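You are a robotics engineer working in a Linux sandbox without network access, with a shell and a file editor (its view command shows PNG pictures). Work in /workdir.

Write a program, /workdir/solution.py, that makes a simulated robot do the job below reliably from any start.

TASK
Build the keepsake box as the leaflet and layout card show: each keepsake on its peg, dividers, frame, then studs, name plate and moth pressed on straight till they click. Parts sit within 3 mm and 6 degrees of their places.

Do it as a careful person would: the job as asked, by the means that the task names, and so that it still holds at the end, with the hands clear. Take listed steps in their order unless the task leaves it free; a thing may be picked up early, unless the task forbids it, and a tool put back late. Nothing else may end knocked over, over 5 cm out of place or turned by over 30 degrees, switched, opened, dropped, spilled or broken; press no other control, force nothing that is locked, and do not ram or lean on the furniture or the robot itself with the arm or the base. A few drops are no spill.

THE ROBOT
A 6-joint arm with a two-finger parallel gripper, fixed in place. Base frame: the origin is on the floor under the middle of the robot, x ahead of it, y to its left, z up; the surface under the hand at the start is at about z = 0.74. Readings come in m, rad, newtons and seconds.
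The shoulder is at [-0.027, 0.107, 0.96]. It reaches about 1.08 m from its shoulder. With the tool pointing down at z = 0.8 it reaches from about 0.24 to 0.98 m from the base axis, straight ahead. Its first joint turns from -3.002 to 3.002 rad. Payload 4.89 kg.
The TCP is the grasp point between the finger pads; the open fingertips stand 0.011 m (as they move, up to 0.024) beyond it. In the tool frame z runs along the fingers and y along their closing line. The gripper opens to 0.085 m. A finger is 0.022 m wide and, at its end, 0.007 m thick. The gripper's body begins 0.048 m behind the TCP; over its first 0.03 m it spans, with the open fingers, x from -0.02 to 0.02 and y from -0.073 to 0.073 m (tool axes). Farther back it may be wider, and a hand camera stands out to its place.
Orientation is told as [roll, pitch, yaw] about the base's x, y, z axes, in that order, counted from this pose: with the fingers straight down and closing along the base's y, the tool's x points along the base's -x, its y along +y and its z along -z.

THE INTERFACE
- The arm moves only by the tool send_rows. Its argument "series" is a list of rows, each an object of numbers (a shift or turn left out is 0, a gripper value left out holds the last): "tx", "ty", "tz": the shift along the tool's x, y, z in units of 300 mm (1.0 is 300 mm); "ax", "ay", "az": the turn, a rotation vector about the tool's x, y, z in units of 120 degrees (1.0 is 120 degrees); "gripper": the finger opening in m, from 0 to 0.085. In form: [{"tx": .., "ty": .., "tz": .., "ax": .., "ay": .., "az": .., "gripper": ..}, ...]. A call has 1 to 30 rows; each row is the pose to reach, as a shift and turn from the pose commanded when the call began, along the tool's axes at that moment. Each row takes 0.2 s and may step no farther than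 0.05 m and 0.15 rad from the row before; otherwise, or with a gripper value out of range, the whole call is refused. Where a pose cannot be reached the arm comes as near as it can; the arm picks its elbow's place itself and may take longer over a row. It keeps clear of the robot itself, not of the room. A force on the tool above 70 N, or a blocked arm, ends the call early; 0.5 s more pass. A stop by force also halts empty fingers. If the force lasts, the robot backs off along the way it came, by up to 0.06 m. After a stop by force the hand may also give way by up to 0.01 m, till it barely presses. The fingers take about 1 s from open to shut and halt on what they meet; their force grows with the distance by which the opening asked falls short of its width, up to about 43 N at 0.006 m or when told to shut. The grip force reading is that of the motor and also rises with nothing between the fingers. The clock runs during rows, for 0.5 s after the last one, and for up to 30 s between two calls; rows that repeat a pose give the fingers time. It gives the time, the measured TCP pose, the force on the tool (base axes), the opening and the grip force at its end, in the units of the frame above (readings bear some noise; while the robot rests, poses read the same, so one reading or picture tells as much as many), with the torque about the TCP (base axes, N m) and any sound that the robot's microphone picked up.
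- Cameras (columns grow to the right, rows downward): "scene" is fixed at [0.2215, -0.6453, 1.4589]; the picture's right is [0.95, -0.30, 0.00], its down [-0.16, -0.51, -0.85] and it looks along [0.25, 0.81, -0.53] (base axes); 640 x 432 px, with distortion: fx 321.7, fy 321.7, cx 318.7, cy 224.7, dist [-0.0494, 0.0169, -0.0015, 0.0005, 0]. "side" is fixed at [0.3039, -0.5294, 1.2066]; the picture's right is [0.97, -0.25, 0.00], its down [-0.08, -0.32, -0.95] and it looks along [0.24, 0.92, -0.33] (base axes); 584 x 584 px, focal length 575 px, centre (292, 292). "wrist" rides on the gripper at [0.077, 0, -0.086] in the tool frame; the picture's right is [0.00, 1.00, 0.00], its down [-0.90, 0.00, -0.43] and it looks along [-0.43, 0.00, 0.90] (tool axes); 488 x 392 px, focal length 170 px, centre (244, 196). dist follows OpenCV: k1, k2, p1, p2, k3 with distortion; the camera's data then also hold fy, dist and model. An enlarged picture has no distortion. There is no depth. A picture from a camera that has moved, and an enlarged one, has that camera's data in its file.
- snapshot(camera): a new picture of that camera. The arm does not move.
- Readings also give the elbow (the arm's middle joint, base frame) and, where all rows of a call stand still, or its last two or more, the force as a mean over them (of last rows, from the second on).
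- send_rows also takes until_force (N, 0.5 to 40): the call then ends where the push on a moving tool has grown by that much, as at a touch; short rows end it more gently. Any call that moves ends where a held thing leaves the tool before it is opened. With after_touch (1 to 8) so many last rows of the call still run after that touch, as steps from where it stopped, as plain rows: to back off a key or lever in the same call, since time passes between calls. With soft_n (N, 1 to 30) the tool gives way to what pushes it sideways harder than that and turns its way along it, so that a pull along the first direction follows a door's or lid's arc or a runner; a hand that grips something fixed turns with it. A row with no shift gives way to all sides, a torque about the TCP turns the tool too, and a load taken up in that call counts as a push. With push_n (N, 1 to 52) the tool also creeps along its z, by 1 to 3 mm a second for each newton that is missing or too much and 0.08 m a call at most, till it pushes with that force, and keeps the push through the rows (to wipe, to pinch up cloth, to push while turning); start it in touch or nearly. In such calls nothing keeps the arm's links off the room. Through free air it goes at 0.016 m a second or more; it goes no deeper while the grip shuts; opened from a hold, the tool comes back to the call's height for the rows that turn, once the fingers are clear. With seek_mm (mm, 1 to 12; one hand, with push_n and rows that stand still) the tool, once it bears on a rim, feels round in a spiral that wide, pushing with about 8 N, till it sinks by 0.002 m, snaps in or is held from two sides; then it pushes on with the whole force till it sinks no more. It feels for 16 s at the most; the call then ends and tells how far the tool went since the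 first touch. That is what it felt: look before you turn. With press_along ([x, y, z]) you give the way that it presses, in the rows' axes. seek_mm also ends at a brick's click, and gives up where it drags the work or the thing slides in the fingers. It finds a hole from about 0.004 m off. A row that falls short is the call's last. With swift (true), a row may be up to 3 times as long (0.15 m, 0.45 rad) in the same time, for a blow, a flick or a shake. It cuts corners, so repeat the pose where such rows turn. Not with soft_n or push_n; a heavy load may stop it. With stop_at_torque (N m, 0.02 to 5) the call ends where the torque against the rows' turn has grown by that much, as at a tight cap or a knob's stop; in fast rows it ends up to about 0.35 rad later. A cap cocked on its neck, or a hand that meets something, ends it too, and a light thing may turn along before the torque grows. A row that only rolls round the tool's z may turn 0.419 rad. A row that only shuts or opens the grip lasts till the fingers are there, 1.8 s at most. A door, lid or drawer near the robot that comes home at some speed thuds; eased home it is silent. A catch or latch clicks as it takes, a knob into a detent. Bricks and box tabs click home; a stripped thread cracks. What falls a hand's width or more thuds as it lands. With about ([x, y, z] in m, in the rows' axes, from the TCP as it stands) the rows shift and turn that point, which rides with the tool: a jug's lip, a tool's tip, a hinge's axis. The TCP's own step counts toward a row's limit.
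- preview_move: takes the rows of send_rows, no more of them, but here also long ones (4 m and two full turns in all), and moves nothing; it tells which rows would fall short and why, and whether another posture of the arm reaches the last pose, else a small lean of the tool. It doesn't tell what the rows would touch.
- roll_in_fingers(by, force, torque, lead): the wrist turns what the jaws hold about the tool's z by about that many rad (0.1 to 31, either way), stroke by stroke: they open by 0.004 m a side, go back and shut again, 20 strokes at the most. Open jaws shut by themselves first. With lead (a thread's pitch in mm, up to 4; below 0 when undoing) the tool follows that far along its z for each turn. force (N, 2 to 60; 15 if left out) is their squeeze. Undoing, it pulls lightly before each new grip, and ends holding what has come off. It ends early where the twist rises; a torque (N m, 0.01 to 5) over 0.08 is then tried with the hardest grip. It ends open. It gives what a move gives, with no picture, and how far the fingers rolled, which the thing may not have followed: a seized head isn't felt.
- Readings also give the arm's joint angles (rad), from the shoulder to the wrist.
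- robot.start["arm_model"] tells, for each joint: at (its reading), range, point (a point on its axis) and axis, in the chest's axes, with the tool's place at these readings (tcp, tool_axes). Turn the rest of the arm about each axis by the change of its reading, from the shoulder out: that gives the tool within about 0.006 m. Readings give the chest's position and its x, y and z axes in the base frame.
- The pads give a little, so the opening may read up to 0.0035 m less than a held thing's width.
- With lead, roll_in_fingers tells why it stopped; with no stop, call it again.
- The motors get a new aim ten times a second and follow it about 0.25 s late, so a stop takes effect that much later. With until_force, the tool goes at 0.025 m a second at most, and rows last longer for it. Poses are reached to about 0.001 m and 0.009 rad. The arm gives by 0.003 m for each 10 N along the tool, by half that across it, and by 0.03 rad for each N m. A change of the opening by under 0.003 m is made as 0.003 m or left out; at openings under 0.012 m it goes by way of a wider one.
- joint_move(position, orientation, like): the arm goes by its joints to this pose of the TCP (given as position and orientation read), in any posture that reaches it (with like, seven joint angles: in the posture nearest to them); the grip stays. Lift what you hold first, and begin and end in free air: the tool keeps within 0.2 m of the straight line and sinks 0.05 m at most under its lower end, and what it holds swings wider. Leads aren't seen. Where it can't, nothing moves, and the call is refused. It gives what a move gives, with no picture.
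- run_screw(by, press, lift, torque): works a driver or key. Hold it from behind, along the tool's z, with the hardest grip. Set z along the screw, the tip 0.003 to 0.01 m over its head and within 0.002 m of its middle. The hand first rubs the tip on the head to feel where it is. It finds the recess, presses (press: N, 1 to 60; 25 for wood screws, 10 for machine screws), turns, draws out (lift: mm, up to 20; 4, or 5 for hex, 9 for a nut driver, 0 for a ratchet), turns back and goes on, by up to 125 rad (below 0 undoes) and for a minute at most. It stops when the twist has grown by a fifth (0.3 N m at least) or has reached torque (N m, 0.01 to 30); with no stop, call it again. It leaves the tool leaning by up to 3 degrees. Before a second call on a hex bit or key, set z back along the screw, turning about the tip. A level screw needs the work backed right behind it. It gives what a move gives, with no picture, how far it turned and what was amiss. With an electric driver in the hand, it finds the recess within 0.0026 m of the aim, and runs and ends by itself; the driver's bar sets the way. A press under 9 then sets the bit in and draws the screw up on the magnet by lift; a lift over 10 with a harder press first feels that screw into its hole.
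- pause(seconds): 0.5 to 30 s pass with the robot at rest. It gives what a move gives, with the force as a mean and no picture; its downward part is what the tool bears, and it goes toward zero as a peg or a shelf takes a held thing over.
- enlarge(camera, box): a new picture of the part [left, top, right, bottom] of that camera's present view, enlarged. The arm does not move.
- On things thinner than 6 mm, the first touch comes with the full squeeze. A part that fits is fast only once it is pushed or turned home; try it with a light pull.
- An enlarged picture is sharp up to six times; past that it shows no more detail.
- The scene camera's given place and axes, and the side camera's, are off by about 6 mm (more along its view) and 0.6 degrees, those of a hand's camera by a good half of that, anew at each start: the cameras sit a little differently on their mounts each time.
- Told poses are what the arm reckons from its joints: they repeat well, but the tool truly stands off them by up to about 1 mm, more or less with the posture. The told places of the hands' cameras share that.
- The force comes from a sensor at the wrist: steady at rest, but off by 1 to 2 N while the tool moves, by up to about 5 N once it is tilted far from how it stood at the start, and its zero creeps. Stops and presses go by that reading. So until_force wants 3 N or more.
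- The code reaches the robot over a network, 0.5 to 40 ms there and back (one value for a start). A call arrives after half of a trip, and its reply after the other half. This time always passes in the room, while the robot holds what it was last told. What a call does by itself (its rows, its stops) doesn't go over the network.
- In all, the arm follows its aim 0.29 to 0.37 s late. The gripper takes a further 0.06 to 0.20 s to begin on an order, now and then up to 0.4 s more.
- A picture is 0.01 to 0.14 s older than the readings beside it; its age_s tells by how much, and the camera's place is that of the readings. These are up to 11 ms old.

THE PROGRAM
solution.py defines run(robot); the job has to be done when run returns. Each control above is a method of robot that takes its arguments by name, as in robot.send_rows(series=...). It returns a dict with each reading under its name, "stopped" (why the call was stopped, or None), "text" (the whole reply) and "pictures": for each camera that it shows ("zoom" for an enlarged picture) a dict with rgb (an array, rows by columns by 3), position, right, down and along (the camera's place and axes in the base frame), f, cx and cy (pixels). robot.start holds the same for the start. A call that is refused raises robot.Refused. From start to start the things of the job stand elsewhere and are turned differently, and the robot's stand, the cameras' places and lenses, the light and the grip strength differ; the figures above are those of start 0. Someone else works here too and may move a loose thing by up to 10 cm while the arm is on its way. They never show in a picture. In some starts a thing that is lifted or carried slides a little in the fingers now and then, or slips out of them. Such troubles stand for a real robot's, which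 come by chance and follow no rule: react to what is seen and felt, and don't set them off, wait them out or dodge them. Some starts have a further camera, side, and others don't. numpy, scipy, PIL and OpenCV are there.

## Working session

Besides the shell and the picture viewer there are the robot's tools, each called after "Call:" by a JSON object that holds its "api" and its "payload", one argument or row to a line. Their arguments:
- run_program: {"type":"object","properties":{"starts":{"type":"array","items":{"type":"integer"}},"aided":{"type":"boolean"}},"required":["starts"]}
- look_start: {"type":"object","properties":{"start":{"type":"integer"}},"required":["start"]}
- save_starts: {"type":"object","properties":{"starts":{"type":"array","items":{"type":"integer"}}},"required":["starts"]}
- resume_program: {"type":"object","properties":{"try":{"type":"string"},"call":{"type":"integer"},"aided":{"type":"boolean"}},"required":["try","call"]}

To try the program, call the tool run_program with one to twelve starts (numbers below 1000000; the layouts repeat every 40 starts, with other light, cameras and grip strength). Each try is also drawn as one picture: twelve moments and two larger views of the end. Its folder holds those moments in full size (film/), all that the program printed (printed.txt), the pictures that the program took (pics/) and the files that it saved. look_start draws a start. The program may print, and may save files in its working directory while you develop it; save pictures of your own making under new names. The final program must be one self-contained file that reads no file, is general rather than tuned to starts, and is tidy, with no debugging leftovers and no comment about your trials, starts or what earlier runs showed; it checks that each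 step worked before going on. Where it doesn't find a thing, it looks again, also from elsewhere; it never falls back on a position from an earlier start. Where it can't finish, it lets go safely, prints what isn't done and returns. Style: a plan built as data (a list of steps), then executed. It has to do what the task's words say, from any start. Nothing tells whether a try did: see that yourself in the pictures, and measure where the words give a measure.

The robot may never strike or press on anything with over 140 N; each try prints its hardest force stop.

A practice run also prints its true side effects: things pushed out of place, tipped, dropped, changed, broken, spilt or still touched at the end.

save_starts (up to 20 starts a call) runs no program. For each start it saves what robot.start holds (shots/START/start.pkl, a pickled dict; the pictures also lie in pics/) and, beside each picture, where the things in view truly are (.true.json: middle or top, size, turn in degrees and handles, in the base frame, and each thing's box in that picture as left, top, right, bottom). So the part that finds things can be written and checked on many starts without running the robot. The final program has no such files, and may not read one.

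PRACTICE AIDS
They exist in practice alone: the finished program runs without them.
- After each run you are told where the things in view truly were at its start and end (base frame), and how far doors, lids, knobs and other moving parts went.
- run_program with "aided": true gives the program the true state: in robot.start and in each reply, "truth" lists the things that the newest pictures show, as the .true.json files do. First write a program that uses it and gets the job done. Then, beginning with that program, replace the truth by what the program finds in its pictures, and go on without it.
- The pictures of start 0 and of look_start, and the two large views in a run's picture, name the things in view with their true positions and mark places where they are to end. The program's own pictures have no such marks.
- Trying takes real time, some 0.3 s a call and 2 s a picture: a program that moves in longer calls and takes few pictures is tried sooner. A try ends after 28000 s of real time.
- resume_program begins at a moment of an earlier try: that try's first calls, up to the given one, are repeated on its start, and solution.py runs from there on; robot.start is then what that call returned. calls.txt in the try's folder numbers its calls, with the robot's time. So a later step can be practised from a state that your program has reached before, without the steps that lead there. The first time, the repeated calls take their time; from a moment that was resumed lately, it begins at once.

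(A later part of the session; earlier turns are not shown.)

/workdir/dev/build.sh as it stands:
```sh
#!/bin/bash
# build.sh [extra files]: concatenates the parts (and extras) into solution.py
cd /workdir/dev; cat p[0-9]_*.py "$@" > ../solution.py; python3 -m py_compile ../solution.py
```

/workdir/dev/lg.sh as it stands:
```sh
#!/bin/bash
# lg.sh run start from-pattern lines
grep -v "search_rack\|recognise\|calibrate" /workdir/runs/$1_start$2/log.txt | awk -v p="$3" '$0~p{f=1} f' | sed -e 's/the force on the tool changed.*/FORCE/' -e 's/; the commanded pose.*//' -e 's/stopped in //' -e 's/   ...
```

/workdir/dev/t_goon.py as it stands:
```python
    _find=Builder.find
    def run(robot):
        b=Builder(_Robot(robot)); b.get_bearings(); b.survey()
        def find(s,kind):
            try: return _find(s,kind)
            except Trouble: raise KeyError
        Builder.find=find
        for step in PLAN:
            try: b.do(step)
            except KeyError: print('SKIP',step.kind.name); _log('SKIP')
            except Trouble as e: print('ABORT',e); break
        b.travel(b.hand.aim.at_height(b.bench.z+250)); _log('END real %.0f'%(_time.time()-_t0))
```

```bash
cd /workdir
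dev/lg.sh 020 7 "STEP stud" 30;  dev/lg.sh 020 0 "STEP stud" 400 | grep -v "fit\|found\|grip cost" | head -60
```

```text
[440|571] == STEP stud [-100. 80. 49.5] real 487
[443|575] found [445.72 704.34 739.71] yaw 122.7 up 1.00
[443|575] grip cost 0.0 [ 0. 0. 25.] lean nan rock 0 play 12 seat True
[445|578] fit v161 measure<pick STUD share 0.86 d(tool) [-0.21 0.29 -0. ] dyaw 0.00
[445|578] fit v161 measure<pick STUD share 0.81 d(tool) [-0.14 0.29 -0. ] dyaw 0.00
[449|585] rows 8 {'until_force': 5} z 764.8 gap 28.4 F [0.2 0. 0.6] 
[450|585] fit v162 measure<pick STUD share 0.91 d(tool) [-0.09 -0.02 -0. ] dyaw 0.00
[450|585] fit v162 measure<pick STUD share 0.85 d(tool) [-0.06 -0.01 -0. ] dyaw 0.00
[452|586] fit v163 measure<pick STUD share 0.97 d(tool) [-0.23 -0.31 0. ] dyaw 0.00
[452|586] fit v163 measure<pick STUD share 0.93 d(tool) [-0.21 -0.34 0. ] dyaw 0.00
[453|588] held gap 15.9 [-0.32 -0.31 25.09] nominal [ 0. 0. 25.]
[456|592] fit v164 check_hold<aim_at_tip STUD share 0.80 d(tool) [ 0. -0. -0.45] dyaw 0.00
[457|592] fit v165 aim_at_tip<thread_on PIN share 0.90 d(tool) [0.25 0.14 0. ] dyaw 0.00
[461|598] rows 5 {'until_force': 5} z 819.6 gap 15.9 F [0.2 0.5 0. ] row 5: FORCE
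[461|598] lower -> 5.3
[463|600] rows 4 {'until_force': 5} z 815.9 gap 15.9 F [0.8 0.3 1.1] row 4: FORCE
[463|600] lower -> 1.6
[464|602] rows 2 {} z 815.9 gap 15.9 F [0.1 0. 4.3] 
[465|603] rows 2 {} z 815.8 gap 15.9 F [0.1 0. 9.2] 
[466|604] rows 2 {} z 815.7 gap 15.9 F [ 0. -0.4 13.2] 
[467|605] rows 2 {} z 815.6 gap 15.9 F [-1. -1.6 18.6] 
[468|606] rows 2 {} z 814.2 gap 15.9 F [-1.5 -1.9 20.1] 
[469|607] rows 2 {} z 814.2 gap 15.9 F [-0.9 -1.1 24.9] 
[470|608] rows 2 {} z 814.1 gap 15.9 F [-2.2 -1.7 30.6] 
[471|609] rows 2 {} z 814.1 gap 15.9 F [-3. -2.5 34.3] 
[471|609] recover
[472|611] !! TROUBLE in recover a move was stopped: the arm fell short
[474|614] END real 555
[433|587] == STEP stud [-100. 80. 49.5] real 513
[442|602] rows 9 {'until_force': 5} z 764.8 gap 28.3 F [-0.7 -1.2 -0.6] 
[446|604] held gap 16.1 [ 0.75 -0.09 25.05] nominal [ 0. 0. 25.]
[454|615] rows 5 {'until_force': 5} z 816.1 gap 16.1 F [-0.8 -0.6 0.5] row 5: FORCE
[454|615] lower -> 1.8
[455|616] rows 2 {} z 816.0 gap 16.1 F [-1.3 -1.1 5.1] 
[456|617] rows 2 {} z 816.0 gap 16.1 F [-1.1 -0.4 8.8] 
[457|618] rows 2 {} z 815.9 gap 16.1 F [-1.2 -3.4 12.5] 
[458|620] rows 2 {} z 815.8 gap 16.1 F [-3.8 -1.9 18.3] 
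[459|621] rows 2 {} z 814.9 gap 16.1 F [-2.5 -3.4 20.6] heard: snap
[463|624] -> None [-99.97 81.03 49.5 ]
[463|624] == STEP stud [100. 80. 49.5] real 557
[471|636] rows 9 {'until_force': 5} z 764.4 gap 28.9 F [-0.1 -1.2 -0.2] 
[475|639] held gap 16.1 [ 0.56 -0.08 25.55] nominal [ 0. 0. 25.]
[484|653] rows 5 {'until_force': 5} z 816.7 gap 16.1 F [-0.5 -1. 1. ] row 5: FORCE
[484|653] lower -> 1.9
[485|654] rows 2 {} z 816.5 gap 16.1 F [-0.8 -1. 5.7] 
[486|655] rows 2 {} z 816.4 gap 16.1 F [-2.5 -1.6 10.2] 
[487|656] rows 2 {} z 816.4 gap 16.1 F [-1.3 -2.4 13.5] 
[488|658] rows 2 {} z 815.5 gap 16.1 F [-4.8 -2.8 18.1] heard: snap
[492|661] -> None [100.04 80.74 49.5 ]
[492|661] == STEP stud [-100. -80. 49.5] real 601
[501|674] rows 9 {'until_force': 5} z 765.6 gap 28.3 F [ 0.2 -1.1 0.4] 
[505|677] held gap 16.1 [-0.02 -0.02 25.85] nominal [ 0. 0. 25.]
[513|688] rows 5 {'until_force': 5} z 817.2 gap 16.1 F [ 0.3 -0.2 0.3] row 5: FORCE
[513|688] lower -> 2.1
[514|690] rows 2 {} z 817.1 gap 16.1 F [-0.7 -1.2 6.7] 
[515|691] rows 2 {} z 816.9 gap 16.1 F [-1.3 -1.9 11.1] 
[516|692] rows 2 {} z 816.0 gap 16.1 F [-2.4 -1.3 14.3] heard: snap
[520|695] -> None [-100.14 -79.6 49.5 ]
[520|695] == STEP stud [100. -80. 49.5] real 638
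[528|707] rows 9 {'until_force': 5} z 765.0 gap 28.1 F [-0.9 -0.9 0.7] 
[532|710] held gap 16.1 [ 0.82 -0.23 25.14] nominal [ 0. 0. 25.]
[540|721] rows 5 {'until_force': 5} z 816.5 gap 16.1 F [ 0.2 -1.1 1.2] row 5: FORCE
[540|721] lower -> 2.1
[541|722] rows 2 {} z 816.4 gap 16.1 F [-0.9 -1.7 7.1] 
[542|724] rows 2 {} z 816.4 gap 16.1 F [-1.3 -1.9 11.6] 
[543|725] rows 2 {} z 816.3 gap 16.1 F [-2.5 -0.2 16.2] 
[544|726] rows 2 {} z 815.3 gap 16.1 F [-5.1 -0.8 21.9] heard: snap
[548|730] -> None [100.72 -79.16 49.5 ]
[548|730] == STEP name plate [ 0. -80. 49.5] real 676
[556|740] rows 8 {'until_force': 5} z 764.9 gap 30.4 F [-0.3 -0.4 0.3] 
[560|742] held gap 18.7 [-0.12 -0.18 25.15] nominal [ 0. 0. 25.]
[568|754] rows 5 {'until_force': 5} z 816.6 gap 18.7 F [ 0.1 -0.8 1.6] row 5: FORCE
[568|754] lower -> 2.2
[569|755] rows 2 {} z 816.5 gap 18.7 F [-0.8 -1. 4.6] 
[570|756] rows 2 {} z 816.3 gap 18.7 F [-0.2 -1.4 11.2] 
[571|757] rows 2 {} z 816.2 gap 18.7 F [-1.9 -3.1 16.3] 
[572|758] rows 2 {} z 816.1 gap 18.7 F [-3. -4.5 22.6] 
[573|759] rows 2 {} z 815.9 gap 18.7 F [-2.4 -2.7 26.9] 
[574|760] rows 2 {} z 813.8 gap 18.7 F [-3.8 -5.3 27.5] 
[575|761] rows 2 {} z 813.8 gap 18.7 F [-7.5 -5.4 32.7] 
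[576|762] rows 2 {} z 813.8 gap 18.7 F [-9. -6.7 39.8] 
[576|762] recover
[577|764] !! TROUBLE in recover a move was stopped: the arm fell short
[579|768] END real 739
```

```bash
cd /workdir; dev/lg.sh 020 0 "STEP long" 40 | grep -v "measure<pick\|until_force.: 5} z [0-9.]* gap 1"; echo; dev/lg.sh 020 6 "STEP long divider .*-25" 14| grep -v "measure<pick"; echo; dev/lg.sh 020 8 "STEP long" 40| grep -v "measure<pick\|until_force.: 5} z [0-9.]* gap 1"
```

```text
[275|354] == STEP long divider [ 0. 25.5 6. ] real 299
[278|358] found [805.24 364.86 744.75] yaw -45.0 up 1.00
[278|358] grip cost 6.8 [-24. 0. 42.5] lean 0 rock 0 play 9 seat True
[287|371] held gap 2.9 [-24. 0. 42.5] nominal [-24. 0. 42.5]
[290|376] fit v109 aim_at_box<slide_into_grooves None share 0.69 d(tool) [-0.18 0.06 -0. ] dyaw 0.06
[290|376] fit v109 aim_at_box<slide_into_grooves BOX_RIM share 0.83 d(tool) [-0.54 0.67 0.15] dyaw 0.18
[293|380] rows 9 {'until_force': 5} z 812.1 gap 2.9 F [ 0. -0.5 -0.4] row 6: FORCE
[293|380] lower -> 24.0
[293|380] recover
[294|382] put_back
[300|393] rows 6 {'until_force': 10} z 787.2 gap 2.9 F [-1.8 -1.7 3.8] 
[304|398] found [854.77 413.96 744.75] yaw -44.9 up 1.00
[304|398] grip cost 6.8 [-24. 0. 42.5] lean 0 rock 0 play 9 seat True
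[313|410] held gap 2.9 [-24. 0. 42.5] nominal [-24. 0. 42.5]
[316|415] fit v113 aim_at_box<slide_into_grooves None share 0.88 d(tool) [ 0.18 -0.37 0. ] dyaw -0.07
[316|415] fit v113 aim_at_box<slide_into_grooves BOX_RIM share 0.78 d(tool) [-0.12 -0.18 0.22] dyaw -0.01
[320|422] rows 9 {'until_force': 5} z 788.2 gap 2.9 F [-0.5 -0.8 0.6] row 9: FORCE
[320|422] lower -> -0.1
[323|425] fit v114 measure<confirm LONG share 0.32 d(tool) [-0.95 -0.25 -0. ] dyaw 0.02
[323|425] fit v114 measure<confirm LONG share 0.32 d(tool) [-0.14 -0.24 0. ] dyaw 0.02
[323|425] -> None [ 0.95 25.26 6. ]
[323|425] == STEP long divider [ 0. -25.5 6. ] real 363
[325|428] found [806.61 363.87 744.75] yaw -44.9 up 1.00
[325|428] grip cost 7.8 [-36. 0. 42.5] lean 0 rock 0 play 9 seat True
[334|440] held gap 2.9 [-36. 0. 42.5] nominal [-36. 0. 42.5]

[312|388] == STEP long divider [ 0. -25.5 6. ] real 327
[314|392] found [961.24 377.57 744.56] yaw -45.0 up 1.00
[314|392] grip cost 19.2 [-74.04 0. 45.08] lean 20 rock 4 play 9 seat True
[320|401] rows 5 {'until_force': 5} z 788.9 gap 12.3 F [-0.1 -0.8 0.8] 
[323|404] held gap 2.9 [-54.15 0. 67.69] nominal [-54.15 0. 67.69]
[327|414] fit v115 aim_at_box<slide_into_grooves None share 0.82 d(tool) [ 0.33 -0.02 -0.12] dyaw 0.10
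[327|414] fit v115 aim_at_box<slide_into_grooves BOX_RIM share 0.81 d(tool) [-0.36 -0.3 0.33] dyaw -0.00
[331|420] rows 9 {'until_force': 5} z 790.7 gap 2.9 F [-0.4 0.2 -1. ] row 9: FORCE
[331|420] lower -> -0.1
[334|423] fit v116 measure<confirm LONG share 0.15 d(tool) [ 0.5 -0.03 -0.18] dyaw 0.03

[308|405] == STEP long divider [ 0. 25.5 6. ] real 343
[311|409] found [ 398.91 -628.79 744.78] yaw -135.1 up 1.00
[311|409] grip cost 6.8 [-24. 0. 42.5] lean 0 rock 0 play 9 seat True
[320|422] held gap 2.9 [-24. 0. 42.5] nominal [-24. 0. 42.5]
[323|427] fit v113 aim_at_box<slide_into_grooves None share 0.77 d(tool) [ 0.85 0.17 -0. ] dyaw 0.05
[323|427] fit v113 aim_at_box<slide_into_grooves BOX_RIM share 0.82 d(tool) [-0.09 0.7 -0.33] dyaw 0.01
[327|433] rows 9 {'until_force': 5} z 815.3 gap 2.9 F [0.3 0.6 0.4] row 5: FORCE
[327|433] lower -> 27.1
[327|433] recover
[328|435] put_back
[334|446] rows 6 {'until_force': 10} z 786.9 gap 2.9 F [0.1 1. 3.6] 
[338|450] found [ 398.61 -629.19 744.78] yaw -135.4 up 1.00
[338|450] grip cost 6.8 [-24. 0. 42.5] lean 0 rock 0 play 9 seat True
[347|462] held gap 2.9 [-24. 0. 42.5] nominal [-24. 0. 42.5]
[350|467] fit v117 aim_at_box<slide_into_grooves None share 0.78 d(tool) [ 0.36 -0.09 0. ] dyaw -0.05
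[350|467] fit v117 aim_at_box<slide_into_grooves BOX_RIM share 0.87 d(tool) [-0.78 -0.22 0. ] dyaw 0.06
[354|474] rows 9 {'until_force': 5} z 788.0 gap 2.9 F [0.4 0.7 1.2] row 9: FORCE
[354|474] lower -> -0.3
[357|477] fit v118 measure<confirm LONG share 0.73 d(tool) [0.14 0.12 0. ] dyaw 0.09
[357|477] fit v118 measure<confirm LONG share 0.68 d(tool) [0.23 0.12 0. ] dyaw 0.11
[357|477] -> None [-0.14 25.62 6. ]
[357|477] == STEP long divider [ 0. -25.5 6. ] real 412
[359|480] found [ 449.12 -677.72 744.78] yaw -135.1 up 1.00
[359|480] grip cost 7.8 [-36. 0. 42.5] lean 0 rock 0 play 9 seat True
[368|493] held gap 2.9 [-36. 0. 42.5] nominal [-36. 0. 42.5]
```

```bash
cd /workdir && ls . dev runs && wc -l dev/p*.py solution.py && cat dev/build.sh dev/shim.py dev/t_goon.py
```

```text
.:
__pycache__
dev
pics
runs
shots
solution.py
start0

dev:
a_grasp.py
a_ident.py
a_rack.py
a_survey.py
base0.py
build.sh
g1.py
g2.py
g3.py
g4.py
g5.py
g6.py
lg.sh
lib.py
mont.py
p1_core.py
p2_box.py
p3_table.py
p4_kinds.py
p5_bench.py
p6_look.py
p7_handle.py
p8_build.py
shim.py
show.py
t_goon.py
t_look.py
t_survey.py
v.py
v0.py
x0.npy
x1.npy

runs:
002_start0
003_start0
004_start0
005_start0
006_start0
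007_start0
008_start0
009_start0
010_start0
011_start0
012_start0
013_start1
013_start12
013_start13
013_start14
013_start2
013_start3
013_start5
013_start7
014_start0
015_start0
015_start1
015_start10
015_start14
015_start15
015_start19
015_start5
015_start8
016_start0
016_start6
017_start11
017_start17
017_start2
017_start3
017_start6
017_start8
018_start2
019_start0
019_start1
019_start3
019_start4
019_start5
019_start6
020_start0
020_start3
020_start4
020_start6
020_start7
020_start8
   392 dev/p1_core.py
   230 dev/p2_box.py
   124 dev/p3_table.py
   167 dev/p4_kinds.py
   100 dev/p5_bench.py
   165 dev/p6_look.py
   126 dev/p7_handle.py
   176 dev/p8_build.py
  1574 solution.py
  3054 total
#!/bin/bash
# build.sh [extra files]: concatenates the parts (and extras) into solution.py
cd /workdir/dev; cat p[0-9]_*.py "$@" > ../solution.py; python3 -m py_compile ../solution.py


# ======== dev shim
import pickle as _pk, sys as _sys, time as _time, functools as _ft
_VIEWS=[]; _TAG=['']; _CALLS=[0]; _T=[0.0]; _STEP=['']
np.set_printoptions(precision=2,suppress=True,linewidth=170)
def _log(*a):
    with open('log.txt','a') as f: print('[%d|%.0f]'%(_CALLS[0],_T[0]),*a,file=f)
def _dump(name,d):
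    with open(name,'ab') as f: _pk.dump(d,f)
def _caller():
    f=_sys._getframe(2); out=[]
    while f and len(out)<2:
        if f.f_code.co_name not in ('close','near','wide','w','best_fit','<genexpr>','<dictcomp>','<listcomp>','_fit','_best','fine_fit'): out.append(f.f_code.co_name)
        f=f.f_back
    return '<'.join(out)
_vi=View.__init__
def _init(self,picture,hand,eye):
    _vi(self,picture,hand,eye); self.n=len(_VIEWS)
    _dump('views.pkl',dict(tag=_TAG[0] or _STEP[0]+' '+_caller(),pic={k:(cv2.imencode('.png',v)[1] if k=='rgb' else v) for k,v in picture.items()},p=hand.pose.p,R=hand.pose.R,gap=hand.gap,ep=eye.error.p,eR=eye.error.R))
    _VIEWS.append(1)
View.__init__=_init
def _name(shape):
    for k,v in globals().items():
        if v is shape or (isinstance(v,Kind) and v.shape is shape):
            if not k.startswith('_'): return k
_f0,_b0,_in=fit,best_fit,[0]
def _note(views,shape,seed,r):
    d=views[0].tool.R.T@(r[0].p-seed.p)
    _log('   fit v%d %s %s share %.2f d(tool) %s dyaw %.2f'%(views[0].n,_caller(),_name(shape),r[1],d,wrap(r[0].yaw-seed.yaw)/DEG))
    _dump('fits.pkl',dict(v=views[0].n,shape=_name(shape),p=r[0].p,R=r[0].R,sp=seed.p,sR=seed.R,share=r[1],who=_caller()))
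def _fit(views,shape,pose,*a,**k):
    r=_f0(views,shape,pose,*a,**k)
    if not _in[0]: _note(views,shape,pose,r)
    return r
def _best(views,shape,poses,*a,**k):
    _in[0]+=1
    try: r=_b0(views,shape,poses,*a,**k)
    finally: _in[0]-=1
    _note(views,shape,poses[0],r); return r
fit,best_fit=_fit,_best
class _Robot:
    def __init__(s,r): s.r=r; s.start=r.start; s.Refused=r.Refused
    def __getattr__(s,n):
        def w(**k):
            o=getattr(s.r,n)(**k); _CALLS[0]+=1; _T[0]=o.get('time_s',_T[0])
            if 'short' in o['text']: _log('   TEXT',o['text'][:400])
            if n=='send_rows' and (o['stopped'] or 'heard' in o['text'] or 'until_force' in k or abs(o['ft_force'][2])>3):
                _log('   rows',len(k['series']),{a:b for a,b in k.items() if a!='series'},'z %.1f'%(o['position'][2]*1000),'gap %.1f'%(o['finger_gap']*1000),'F',np.array(o['ft_force']),o['stopped'] or '',o['text'][o['text'].find('heard'):][:40].split('\n')[0] if 'heard' in o['text'] else '')
            return o
        return w
def _wrap(cls,name,before=None,after=None):
    if not hasattr(cls,name): return
    f=getattr(cls,name)
    @_ft.wraps(f)
    def w(self,*a,**k):
        if before: before(self,*a,**k)
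        try: r=f(self,*a,**k)
        except Trouble as e:
            if not hasattr(e,'told'): e.told=1; _log('!! TROUBLE in',name,e)
            raise
        if after: after(self,r,*a,**k)
        return r
    setattr(cls,name,w)
def _state(s):
    _dump('state.pkl',dict(call=_CALLS[0],step=_STEP[0],blob=_pk.dumps(dict(box=(s.bench.box.p,s.bench.box.R),ep=s.eye.error.p,eR=s.eye.error.R,tone=s.bench.table_tone))))
def _b_do(s,step):
    _STEP[0]=step.kind.name.split()[0]; _log('== STEP',step.kind.name,step.seat.p,'real %.0f'%(_time.time()-_t0))
_t0=_time.time()
if 'Builder' in globals():
    _wrap(Builder,'do',_b_do,lambda s,r,st:_log('   ->',r, (s.bench.box.inv()@s.bench.built[-1].pose).p if s.bench.built else ''))
    _wrap(Builder,'get_bearings',after=lambda s,r:(_pk.dump(dict(p=s.bench.box.p,R=s.bench.box.R,ep=s.eye.error.p,eR=s.eye.error.R,tone=s.bench.table_tone),open('box2.pkl','wb')),_log('box',s.bench.box.p,s.bench.box.yaw/DEG,s.eye.error.p)))
    _wrap(Builder,'survey',after=lambda s,r:_log('survey',len(s.bench.blobs),'blobs',len(s.bench.boards)//2,'boards',s.bench.rack is not None,[p.kind.name for p in s.bench.loose]))
    _wrap(Builder,'find',after=lambda s,r,*a:_log('  found',r.pose.p,'yaw %.1f up %.2f'%(r.pose.yaw/DEG,r.pose.R[2,2])))
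    _wrap(Builder,'choose_grip',after=lambda s,r,*a:_log('  grip cost %.1f'%r[0].cost,r[0].pose.p,'lean %.0f'%(np.arccos(-r[0].pose.R[2,2])/DEG),'rock %.0f'%(r[0].rock/DEG),'play',r[0].play,'seat',r[1] is not None))
    _wrap(Builder,'pick',after=lambda s,r,*a:_log('  held gap %.1f'%s.hand.gap,s.held.pose.p,'nominal',s.grip.pose.inv().p))
    _wrap(Builder,'lower',after=lambda s,r,*a:_log('  lower -> %.1f'%r))
    for _n in ('set_aside','put_back','recover','look_round'): _wrap(Builder,_n,before=lambda s,*a,_n=_n,**k:_log('  ',_n))
    for _n in ('check_hold','thread_on','confirm','travel','let_go'): _wrap(Builder,_n)
    _run=run
    def run(robot):
        _run(_Robot(robot)); _log('END real %.0f'%(_time.time()-_t0))
    _find=Builder.find
    def run(robot):
        b=Builder(_Robot(robot)); b.get_bearings(); b.survey()
        def find(s,kind):
            try: return _find(s,kind)
            except Trouble: raise KeyError
        Builder.find=find
        for step in PLAN:
            try: b.do(step)
            except KeyError: print('SKIP',step.kind.name); _log('SKIP')
            except Trouble as e: print('ABORT',e); break
        b.travel(b.hand.aim.at_height(b.bench.z+250)); _log('END real %.0f'%(_time.time()-_t0))
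```

```bash
cd /workdir && cat dev/p1_core.py
```

```text
"""Builds the keepsake box with the hand's camera and the wrist's force sensor.

Lengths are in mm and angles in rad. The box's axes: x along its length, y from its
label toward the leaflet, z up from the middle of its underside.
"""
from dataclasses import dataclass, field
from functools import lru_cache
from itertools import product

import cv2
import numpy as np
from scipy.spatial.transform import Rotation

X, Y, Z = np.eye(3)
DEG = np.pi / 180


class Trouble(Exception):
    """A step did not go as it should; it can be tried again."""


# ---------------------------------------------------------------- geometry

def turn(vector):
    return Rotation.from_rotvec(vector).as_matrix()


def rotvec(matrix):
    return Rotation.from_matrix(matrix).as_rotvec()


def wrap(angle, period=2 * np.pi):
    return (angle + period / 2) % period - period / 2


def unit(v):
    return v / np.maximum(np.linalg.norm(v, axis=-1, keepdims=True), 1e-9)


def level(angle):
    """The level direction at this bearing."""
    return np.array([np.cos(angle), np.sin(angle), 0.0])


def bearing(v):
    return np.arctan2(v[1], v[0])


def apart(a, b):
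    """The distance between two points, seen from above."""
    return np.hypot(a[0] - b[0], a[1] - b[1])


class Pose:
    """A place p and axes R. `a @ b` chains poses or maps points."""

    def __init__(self, p=(0, 0, 0), R=None):
        self.p = np.array(p, float)
        self.R = np.eye(3) if R is None else R

    def __matmul__(self, other):
        if isinstance(other, Pose):
            return Pose(self @ other.p, self.R @ other.R)
        return np.asarray(other, float) @ self.R.T + self.p

    def __add__(self, shift):
        return Pose(self.p + shift, self.R)

    def inv(self):
        return Pose(-self.R.T @ self.p, self.R.T)

    def at_height(self, z):
        return Pose((self.p[0], self.p[1], z), self.R)

    @property
    def yaw(self):
        return bearing(self.R[:, 0])


def flat(p, yaw=0.0):
    return Pose(p, turn(yaw * Z))


@dataclass
class Block:
    """A cuboid whose upright edges may be rounded."""
    pose: Pose
    half: np.ndarray
    radius: float = 0.0

    def moved(self, pose):
        return Block(pose @ self.pose, self.half, self.radius)

    def corners(self):
        return self.pose @ (np.array(list(product((-1, 1), repeat=3))) * self.half)

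    def skin(self, pitch):
        """Points all over its surface."""
        ticks = [np.linspace(-1, 1, int(np.ceil(2 * h / pitch)) + 1) for h in self.half]
        grid = np.stack(np.meshgrid(*ticks), -1).reshape(-1, 3)
        points = grid[np.abs(grid).max(1) > 0.999] * self.half
        if self.radius:
            core = np.clip(points[:, :2], self.radius - self.half[:2], self.half[:2] - self.radius)
            over = points[:, :2] - core
            length = np.maximum(np.linalg.norm(over, axis=1, keepdims=True), self.radius)
            points[:, :2] = core + over * self.radius / length
        return self.pose @ points

    def distance(self, points):
        """How far the points are outside it (below 0 inside)."""
        q = np.abs((points - self.pose.p) @ self.pose.R) - self.half
        side = outside(q[..., 0] + self.radius, q[..., 1] + self.radius) - self.radius
        return outside(side, q[..., 2])


def outside(a, b):
    return np.hypot(np.maximum(a, 0), np.maximum(b, 0)) + np.minimum(np.maximum(a, b), 0)


def block(xs, ys, zs, radius=0.0):
    spans = np.array([xs, ys, zs], float)
    return Block(Pose(spans.mean(1)), np.ptp(spans, axis=1) / 2, radius)


def post(x, y, radius, zs):
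    return block((x - radius, x + radius), (y - radius, y + radius), zs, radius)


# ---------------------------------------------------------------- the arm and its hand

DOWN = np.diag([-1.0, 1.0, -1.0])
SHOULDER = np.array([60.0, 0.0, 960.0])
ARM_LENGTH, ARM_OFFSET, WRIST_OFFSET, HAND_LENGTH = 812.0, 134.0, 100.0, 242.0
ROLL_LIMIT = 2.95
CAMERA = Pose((77, 0, -87), np.array([[0, 1, 0], [-0.9027, 0, -0.4303], [-0.4303, 0, 0.9027]]).T)
WIDEST = 85.0


def tool_axes(yaw, lean=0.0, side=0.0):
    """The tool's axes; a lean swings the fingertips away from the camera's side."""
    return Rotation.from_euler("xyz", (side, -lean, yaw)).as_matrix() @ DOWN


def posture(pose):
    """The arm's bearing, its stretch and the wrist's roll at this tool pose."""
    wrist = pose.p - HAND_LENGTH * pose.R[:, 2] - SHOULDER
    swing = bearing(wrist) - np.arcsin(min(1.0, ARM_OFFSET / np.hypot(*wrist[:2])))
    link = unit(np.cross(level(swing + np.pi / 2), pose.R[:, 2]))
    joint = wrist + WRIST_OFFSET * link
    roll = np.arctan2(-link @ pose.R[:, 1], link @ pose.R[:, 0])
    return swing, np.hypot(joint @ level(swing), joint[2]), roll


def reachable(pose):
    _, stretch, roll = posture(pose)
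    return 250 < stretch < ARM_LENGTH and abs(roll) < ROLL_LIMIT


def within_reach(pose):
    """The pose, drawn toward the robot as far as it has to be."""
    for _ in range(4):
        pose += -max(0.0, posture(pose)[1] - ARM_LENGTH) * level(bearing(pose.p - SHOULDER))
    return pose


def tip_length(gap):
    """How far the fingertips stand beyond the tool point."""
    return np.interp(gap, (0, 24, 40, 62, 85), (23.5, 23.5, 22.2, 17.8, 10.4))


def finger_blocks(gap):
    tip, inner = tip_length(gap), gap / 2
    blocks = []
    for s in (-1, 1):
        blocks += [block((-11, 11), (s * inner, s * (inner + 7.5)), (tip - 38, tip)),
                   block((-11, 11), (s * inner, s * (inner + 13.5)), (tip - 38, tip - 6)),
                   block((-19, 19), (s * inner, s * (inner + 16)), (tip - 56, tip - 38)),
                   block((-14, 14), (s * inner, s * (inner + 34)), (tip - 56, tip - 43)),
                   block((-20, 20), (s * 8, s * (inner / 2 + 44)), (-60, tip - 56))]
    return blocks


BODY_BLOCKS = [block((-20, 20), (-72, 72), (-100, -48)),
               post(0, 0, 39, (-280, -100)),
               block((-56, -30), (-22, 22), (-124, -83)),
               Block(CAMERA @ Pose((0, 0, -14)), np.array([15.0, 14.0, 13.0]))]


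def path(start, goal, step):
    """Poses from start to goal; they stay within the reach of the arm and of its wrist."""
    angles = []
    for pose in (start, goal):
        side, pitch, yaw = Rotation.from_matrix(pose.R @ DOWN).as_euler("xyz")
        swing = posture(pose)[0]
        angles.append(np.array([swing + wrap(yaw - swing), -pitch, side]))
    change = angles[1] - angles[0]
    count = max(1, int(np.ceil(max(np.linalg.norm(goal.p - start.p) / step, np.abs(change).sum() / 0.14))))
    while True:
        poses = [within_reach(Pose(start.p + (goal.p - start.p) * t, tool_axes(*(angles[0] + change * t))))
                 for t in np.arange(1, count + 1) / count]
        if all(np.linalg.norm(b.p - a.p) < 48 for a, b in zip([start] + poses, poses)):
            return poses
        count += 1


class Hand:
    """Moves the tool to poses in the base frame and keeps the latest readings."""

    def __init__(self, robot):
        self.robot = robot
        self.read(robot.start)
        self.aim = self.pose

    def read(self, reply):
        self.pose = Pose(1000 * np.array(reply["position"]),
                         Rotation.from_euler("xyz", reply["orientation"]).as_matrix() @ DOWN)
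        self.gap = 1000 * reply["finger_gap"]
        self.force = np.array(reply["ft_force"])
        self.clicked = "snap" in reply["text"] or "click" in reply["text"]
        self.stopped = reply["stopped"]

    def send(self, poses, gap=None, **options):
        """Runs through the poses; False if the robot stopped on the way."""
        for first in range(0, len(poses), 20):
            part = poses[first:first + 20]
            rows = []
            for pose in part:
                step = self.aim.inv() @ pose
                values = np.r_[step.p / 300, rotvec(step.R) / (120 * DEG)]
                rows.append(dict(zip(("tx", "ty", "tz", "ax", "ay", "az"), map(float, values))))
                if gap is not None:
                    rows[-1]["gripper"] = float(gap) / 1000
            self.read(self.robot.send_rows(series=rows, **options))
            miss = part[-1].inv() @ self.pose
            if not self.stopped and (np.linalg.norm(miss.p) > 6 + 0.4 * np.linalg.norm(self.force)
                                     or np.linalg.norm(rotvec(miss.R)) > 0.1):
                self.stopped = "the arm fell short"
            self.aim = self.pose if self.stopped else part[-1]
            if self.stopped:
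                return False
        return True

    def move(self, *goals, step=40, gap=None):
        poses = [self.aim]
        for goal in goals:
            poses += path(poses[-1], goal, step)
        if not self.send(poses[1:] + poses[-1:], gap):
            raise Trouble("a move was stopped: " + self.stopped)

    def settle(self, goal):
        """Goes to the goal exactly. The arm ignores very small steps, so it comes from aside."""
        for _ in range(3):
            aside = Pose(goal.p + 3 * Z, turn(0.025 * Z) @ goal.R)
            self.move(aside, aside, goal)
            self.aim = self.pose
            miss = goal.inv() @ self.pose
            if np.linalg.norm(miss.p) < 0.5 and np.linalg.norm(rotvec(miss.R)) < 0.004:
                break

    def feel(self, goal, force, step=5):
        """Goes slowly toward the goal; True if it met this force before it got there."""
        if self.send(path(self.aim, goal, step), until_force=force):
            return False
        if "force" not in self.stopped:
            raise Trouble("a move was stopped: " + self.stopped)
        return True

    def grip(self, gap):
        self.send([self.aim], gap)


# ---------------------------------------------------------------- the hand's camera

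PICTURE = np.array([488.0, 392.0])
FOCAL = 169.5


class View:
    """One picture with the place it was taken from."""

    def __init__(self, picture, hand, eye):
        self.eye, self.tool, self.gap = eye, hand.pose, hand.gap
        axes = np.array([picture["right"], picture["down"], picture["along"]]).T
        self.told = Pose(1000 * np.array(picture["position"]), turn(rotvec(axes)))
        self.f = picture["f"]
        self.centre = np.array([picture["cx"], picture["cy"]]) - 0.5
        self.rgb = picture["rgb"]
        self.smooth = cv2.GaussianBlur(self.rgb.astype(np.float32), (0, 0), 0.8)
        self.open = np.ones(self.rgb.shape[:2], np.uint8)
        for part in finger_blocks(hand.gap) + BODY_BLOCKS[:1]:
            self.cover(Block(self.tool @ part.pose, part.half + 1.0).corners())

    @property
    def pose(self):
        return self.told @ self.eye.error

    def cover(self, corners):
        """Marks what lies behind this convex body as hidden."""
        hull = cv2.convexHull(np.clip(self.project(corners), -3e4, 3e4).astype(np.int32))
        cv2.fillConvexPoly(self.open, hull, 0)

    def project(self, points):
        pose = self.pose
        q = (np.asarray(points) - pose.p) @ pose.R
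        return self.centre + self.f * q[..., :2] / np.maximum(q[..., 2:], 1.0)

    def scale(self, point):
        """Pixels to a mm at this point."""
        pose = self.pose
        return self.f / max((point - pose.p) @ pose.R[:, 2], 1.0)

    def sample(self, uv, image=None):
        uv = np.asarray(uv, np.float32)
        grid = uv.reshape(-1, uv.shape[-2], 2)
        values = cv2.remap(self.smooth if image is None else image, grid, None, cv2.INTER_LINEAR)
        return values.reshape(uv.shape[:-1] + values.shape[2:])

    def sees(self, uv):
        return self.sample(uv, self.open) > 0

    def edges(self, uv, normals, reach, key=None):
        """The strongest edge along each normal within reach. With a key, the colour
        weighted by it has to fall along the normal."""
        steps = np.linspace(-1, 1, 2 * int(min(reach, 15) * 2 + 2) + 1) * (reach + 1)
        line = uv[:, None] + steps[:, None] * normals[:, None]
        along = normals[:, None, ::-1] * (1, -1)
        colours = sum(self.sample(line + k * along) for k in (-1.2, 0, 1.2)) / 3
        fall = (colours[:, :-2] - colours[:, 2:]) / (steps[2] - steps[0])
        strength = np.linalg.norm(fall, axis=2) if key is None else fall @ unit(np.array(key, float))
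        steps = steps[1:-1]
        best = 1 + np.argmax((strength * np.exp(-0.5 * (steps / reach) ** 2))[:, 1:-1], 1)
        a, b, c = (strength[np.arange(len(uv)), best + k] for k in (-1, 0, 1))
        peak = np.clip(0.5 * (a - c) / np.minimum(a - 2 * b + c, -1e-6), -1, 1)
        offset = steps[best] + peak * (steps[1] - steps[0])
        seen = self.sees(line).all(1)
        return uv + offset[:, None] * normals, seen, seen & (b > 2.5) & (b >= a) & (b >= c)


@dataclass
class Sheet:
    """A level grid of square cells around a pose, to see pictures from above."""
    pose: Pose
    size: tuple
    cell: float

    def point(self, column, row):
        shape = np.array(self.size) // self.cell
        x, y = (column - (shape[0] - 1) / 2) * self.cell, (row - (shape[1] - 1) / 2) * self.cell
        return self.pose @ np.stack([x, y, np.zeros_like(x)], -1)

    def points(self):
        return self.point(*np.meshgrid(*(np.arange(s // self.cell) for s in self.size)))

    def value(self, image, point):
        """What an image on this grid holds at the point; 0 beyond the grid."""
        column, row = ((self.pose.inv() @ point)[:2] + np.array(self.size) / 2) // self.cell
        return image[int(row), int(column)] if 0 <= row < image.shape[0] and 0 <= column < image.shape[1] else 0

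    def draw(self, view):
        """The view's colours on the grid, and which cells it shows."""
        uv = view.project(self.points())
        return view.sample(uv), view.sample(uv, cv2.erode(view.open, np.ones((3, 3)), borderValue=0)) > 0


class Eye:
    """The hand's camera; `error` is how it truly sits, counted from how it is told."""

    def __init__(self, robot, hand):
        self.robot, self.hand = robot, hand
        self.error = Pose()

    def wide(self):
        return View(self.robot.snapshot(camera="wrist")["pictures"]["wrist"], self.hand, self)

    def close(self, points):
        """An enlarged picture that takes in these points."""
        q = (self.hand.pose @ CAMERA @ self.error).inv() @ np.array(points)
        uv = np.clip(PICTURE / 2 + FOCAL * q[:, :2] / np.maximum(q[:, 2:], 1.0), 0, PICTURE)
        half = PICTURE / 2 * np.clip((np.ptp(uv, axis=0) / PICTURE).max(), 1 / 6, 0.98)
        middle = np.clip((uv.min(0) + uv.max(0)) / 2, half, PICTURE - half)
        box = [float(v) for v in np.r_[middle - half, middle + half]]
        return View(self.robot.enlarge(camera="wrist", box=box)["pictures"]["zoom"], self.hand, self)

    def near(self, point, radius):
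        return self.close(point + radius * np.r_[np.eye(3)[:2], -np.eye(3)[:2]])


def camera_at(point, axes):
    """The tool pose with these axes that puts the camera at this point."""
    return Pose(point - axes @ CAMERA.p, axes)
```

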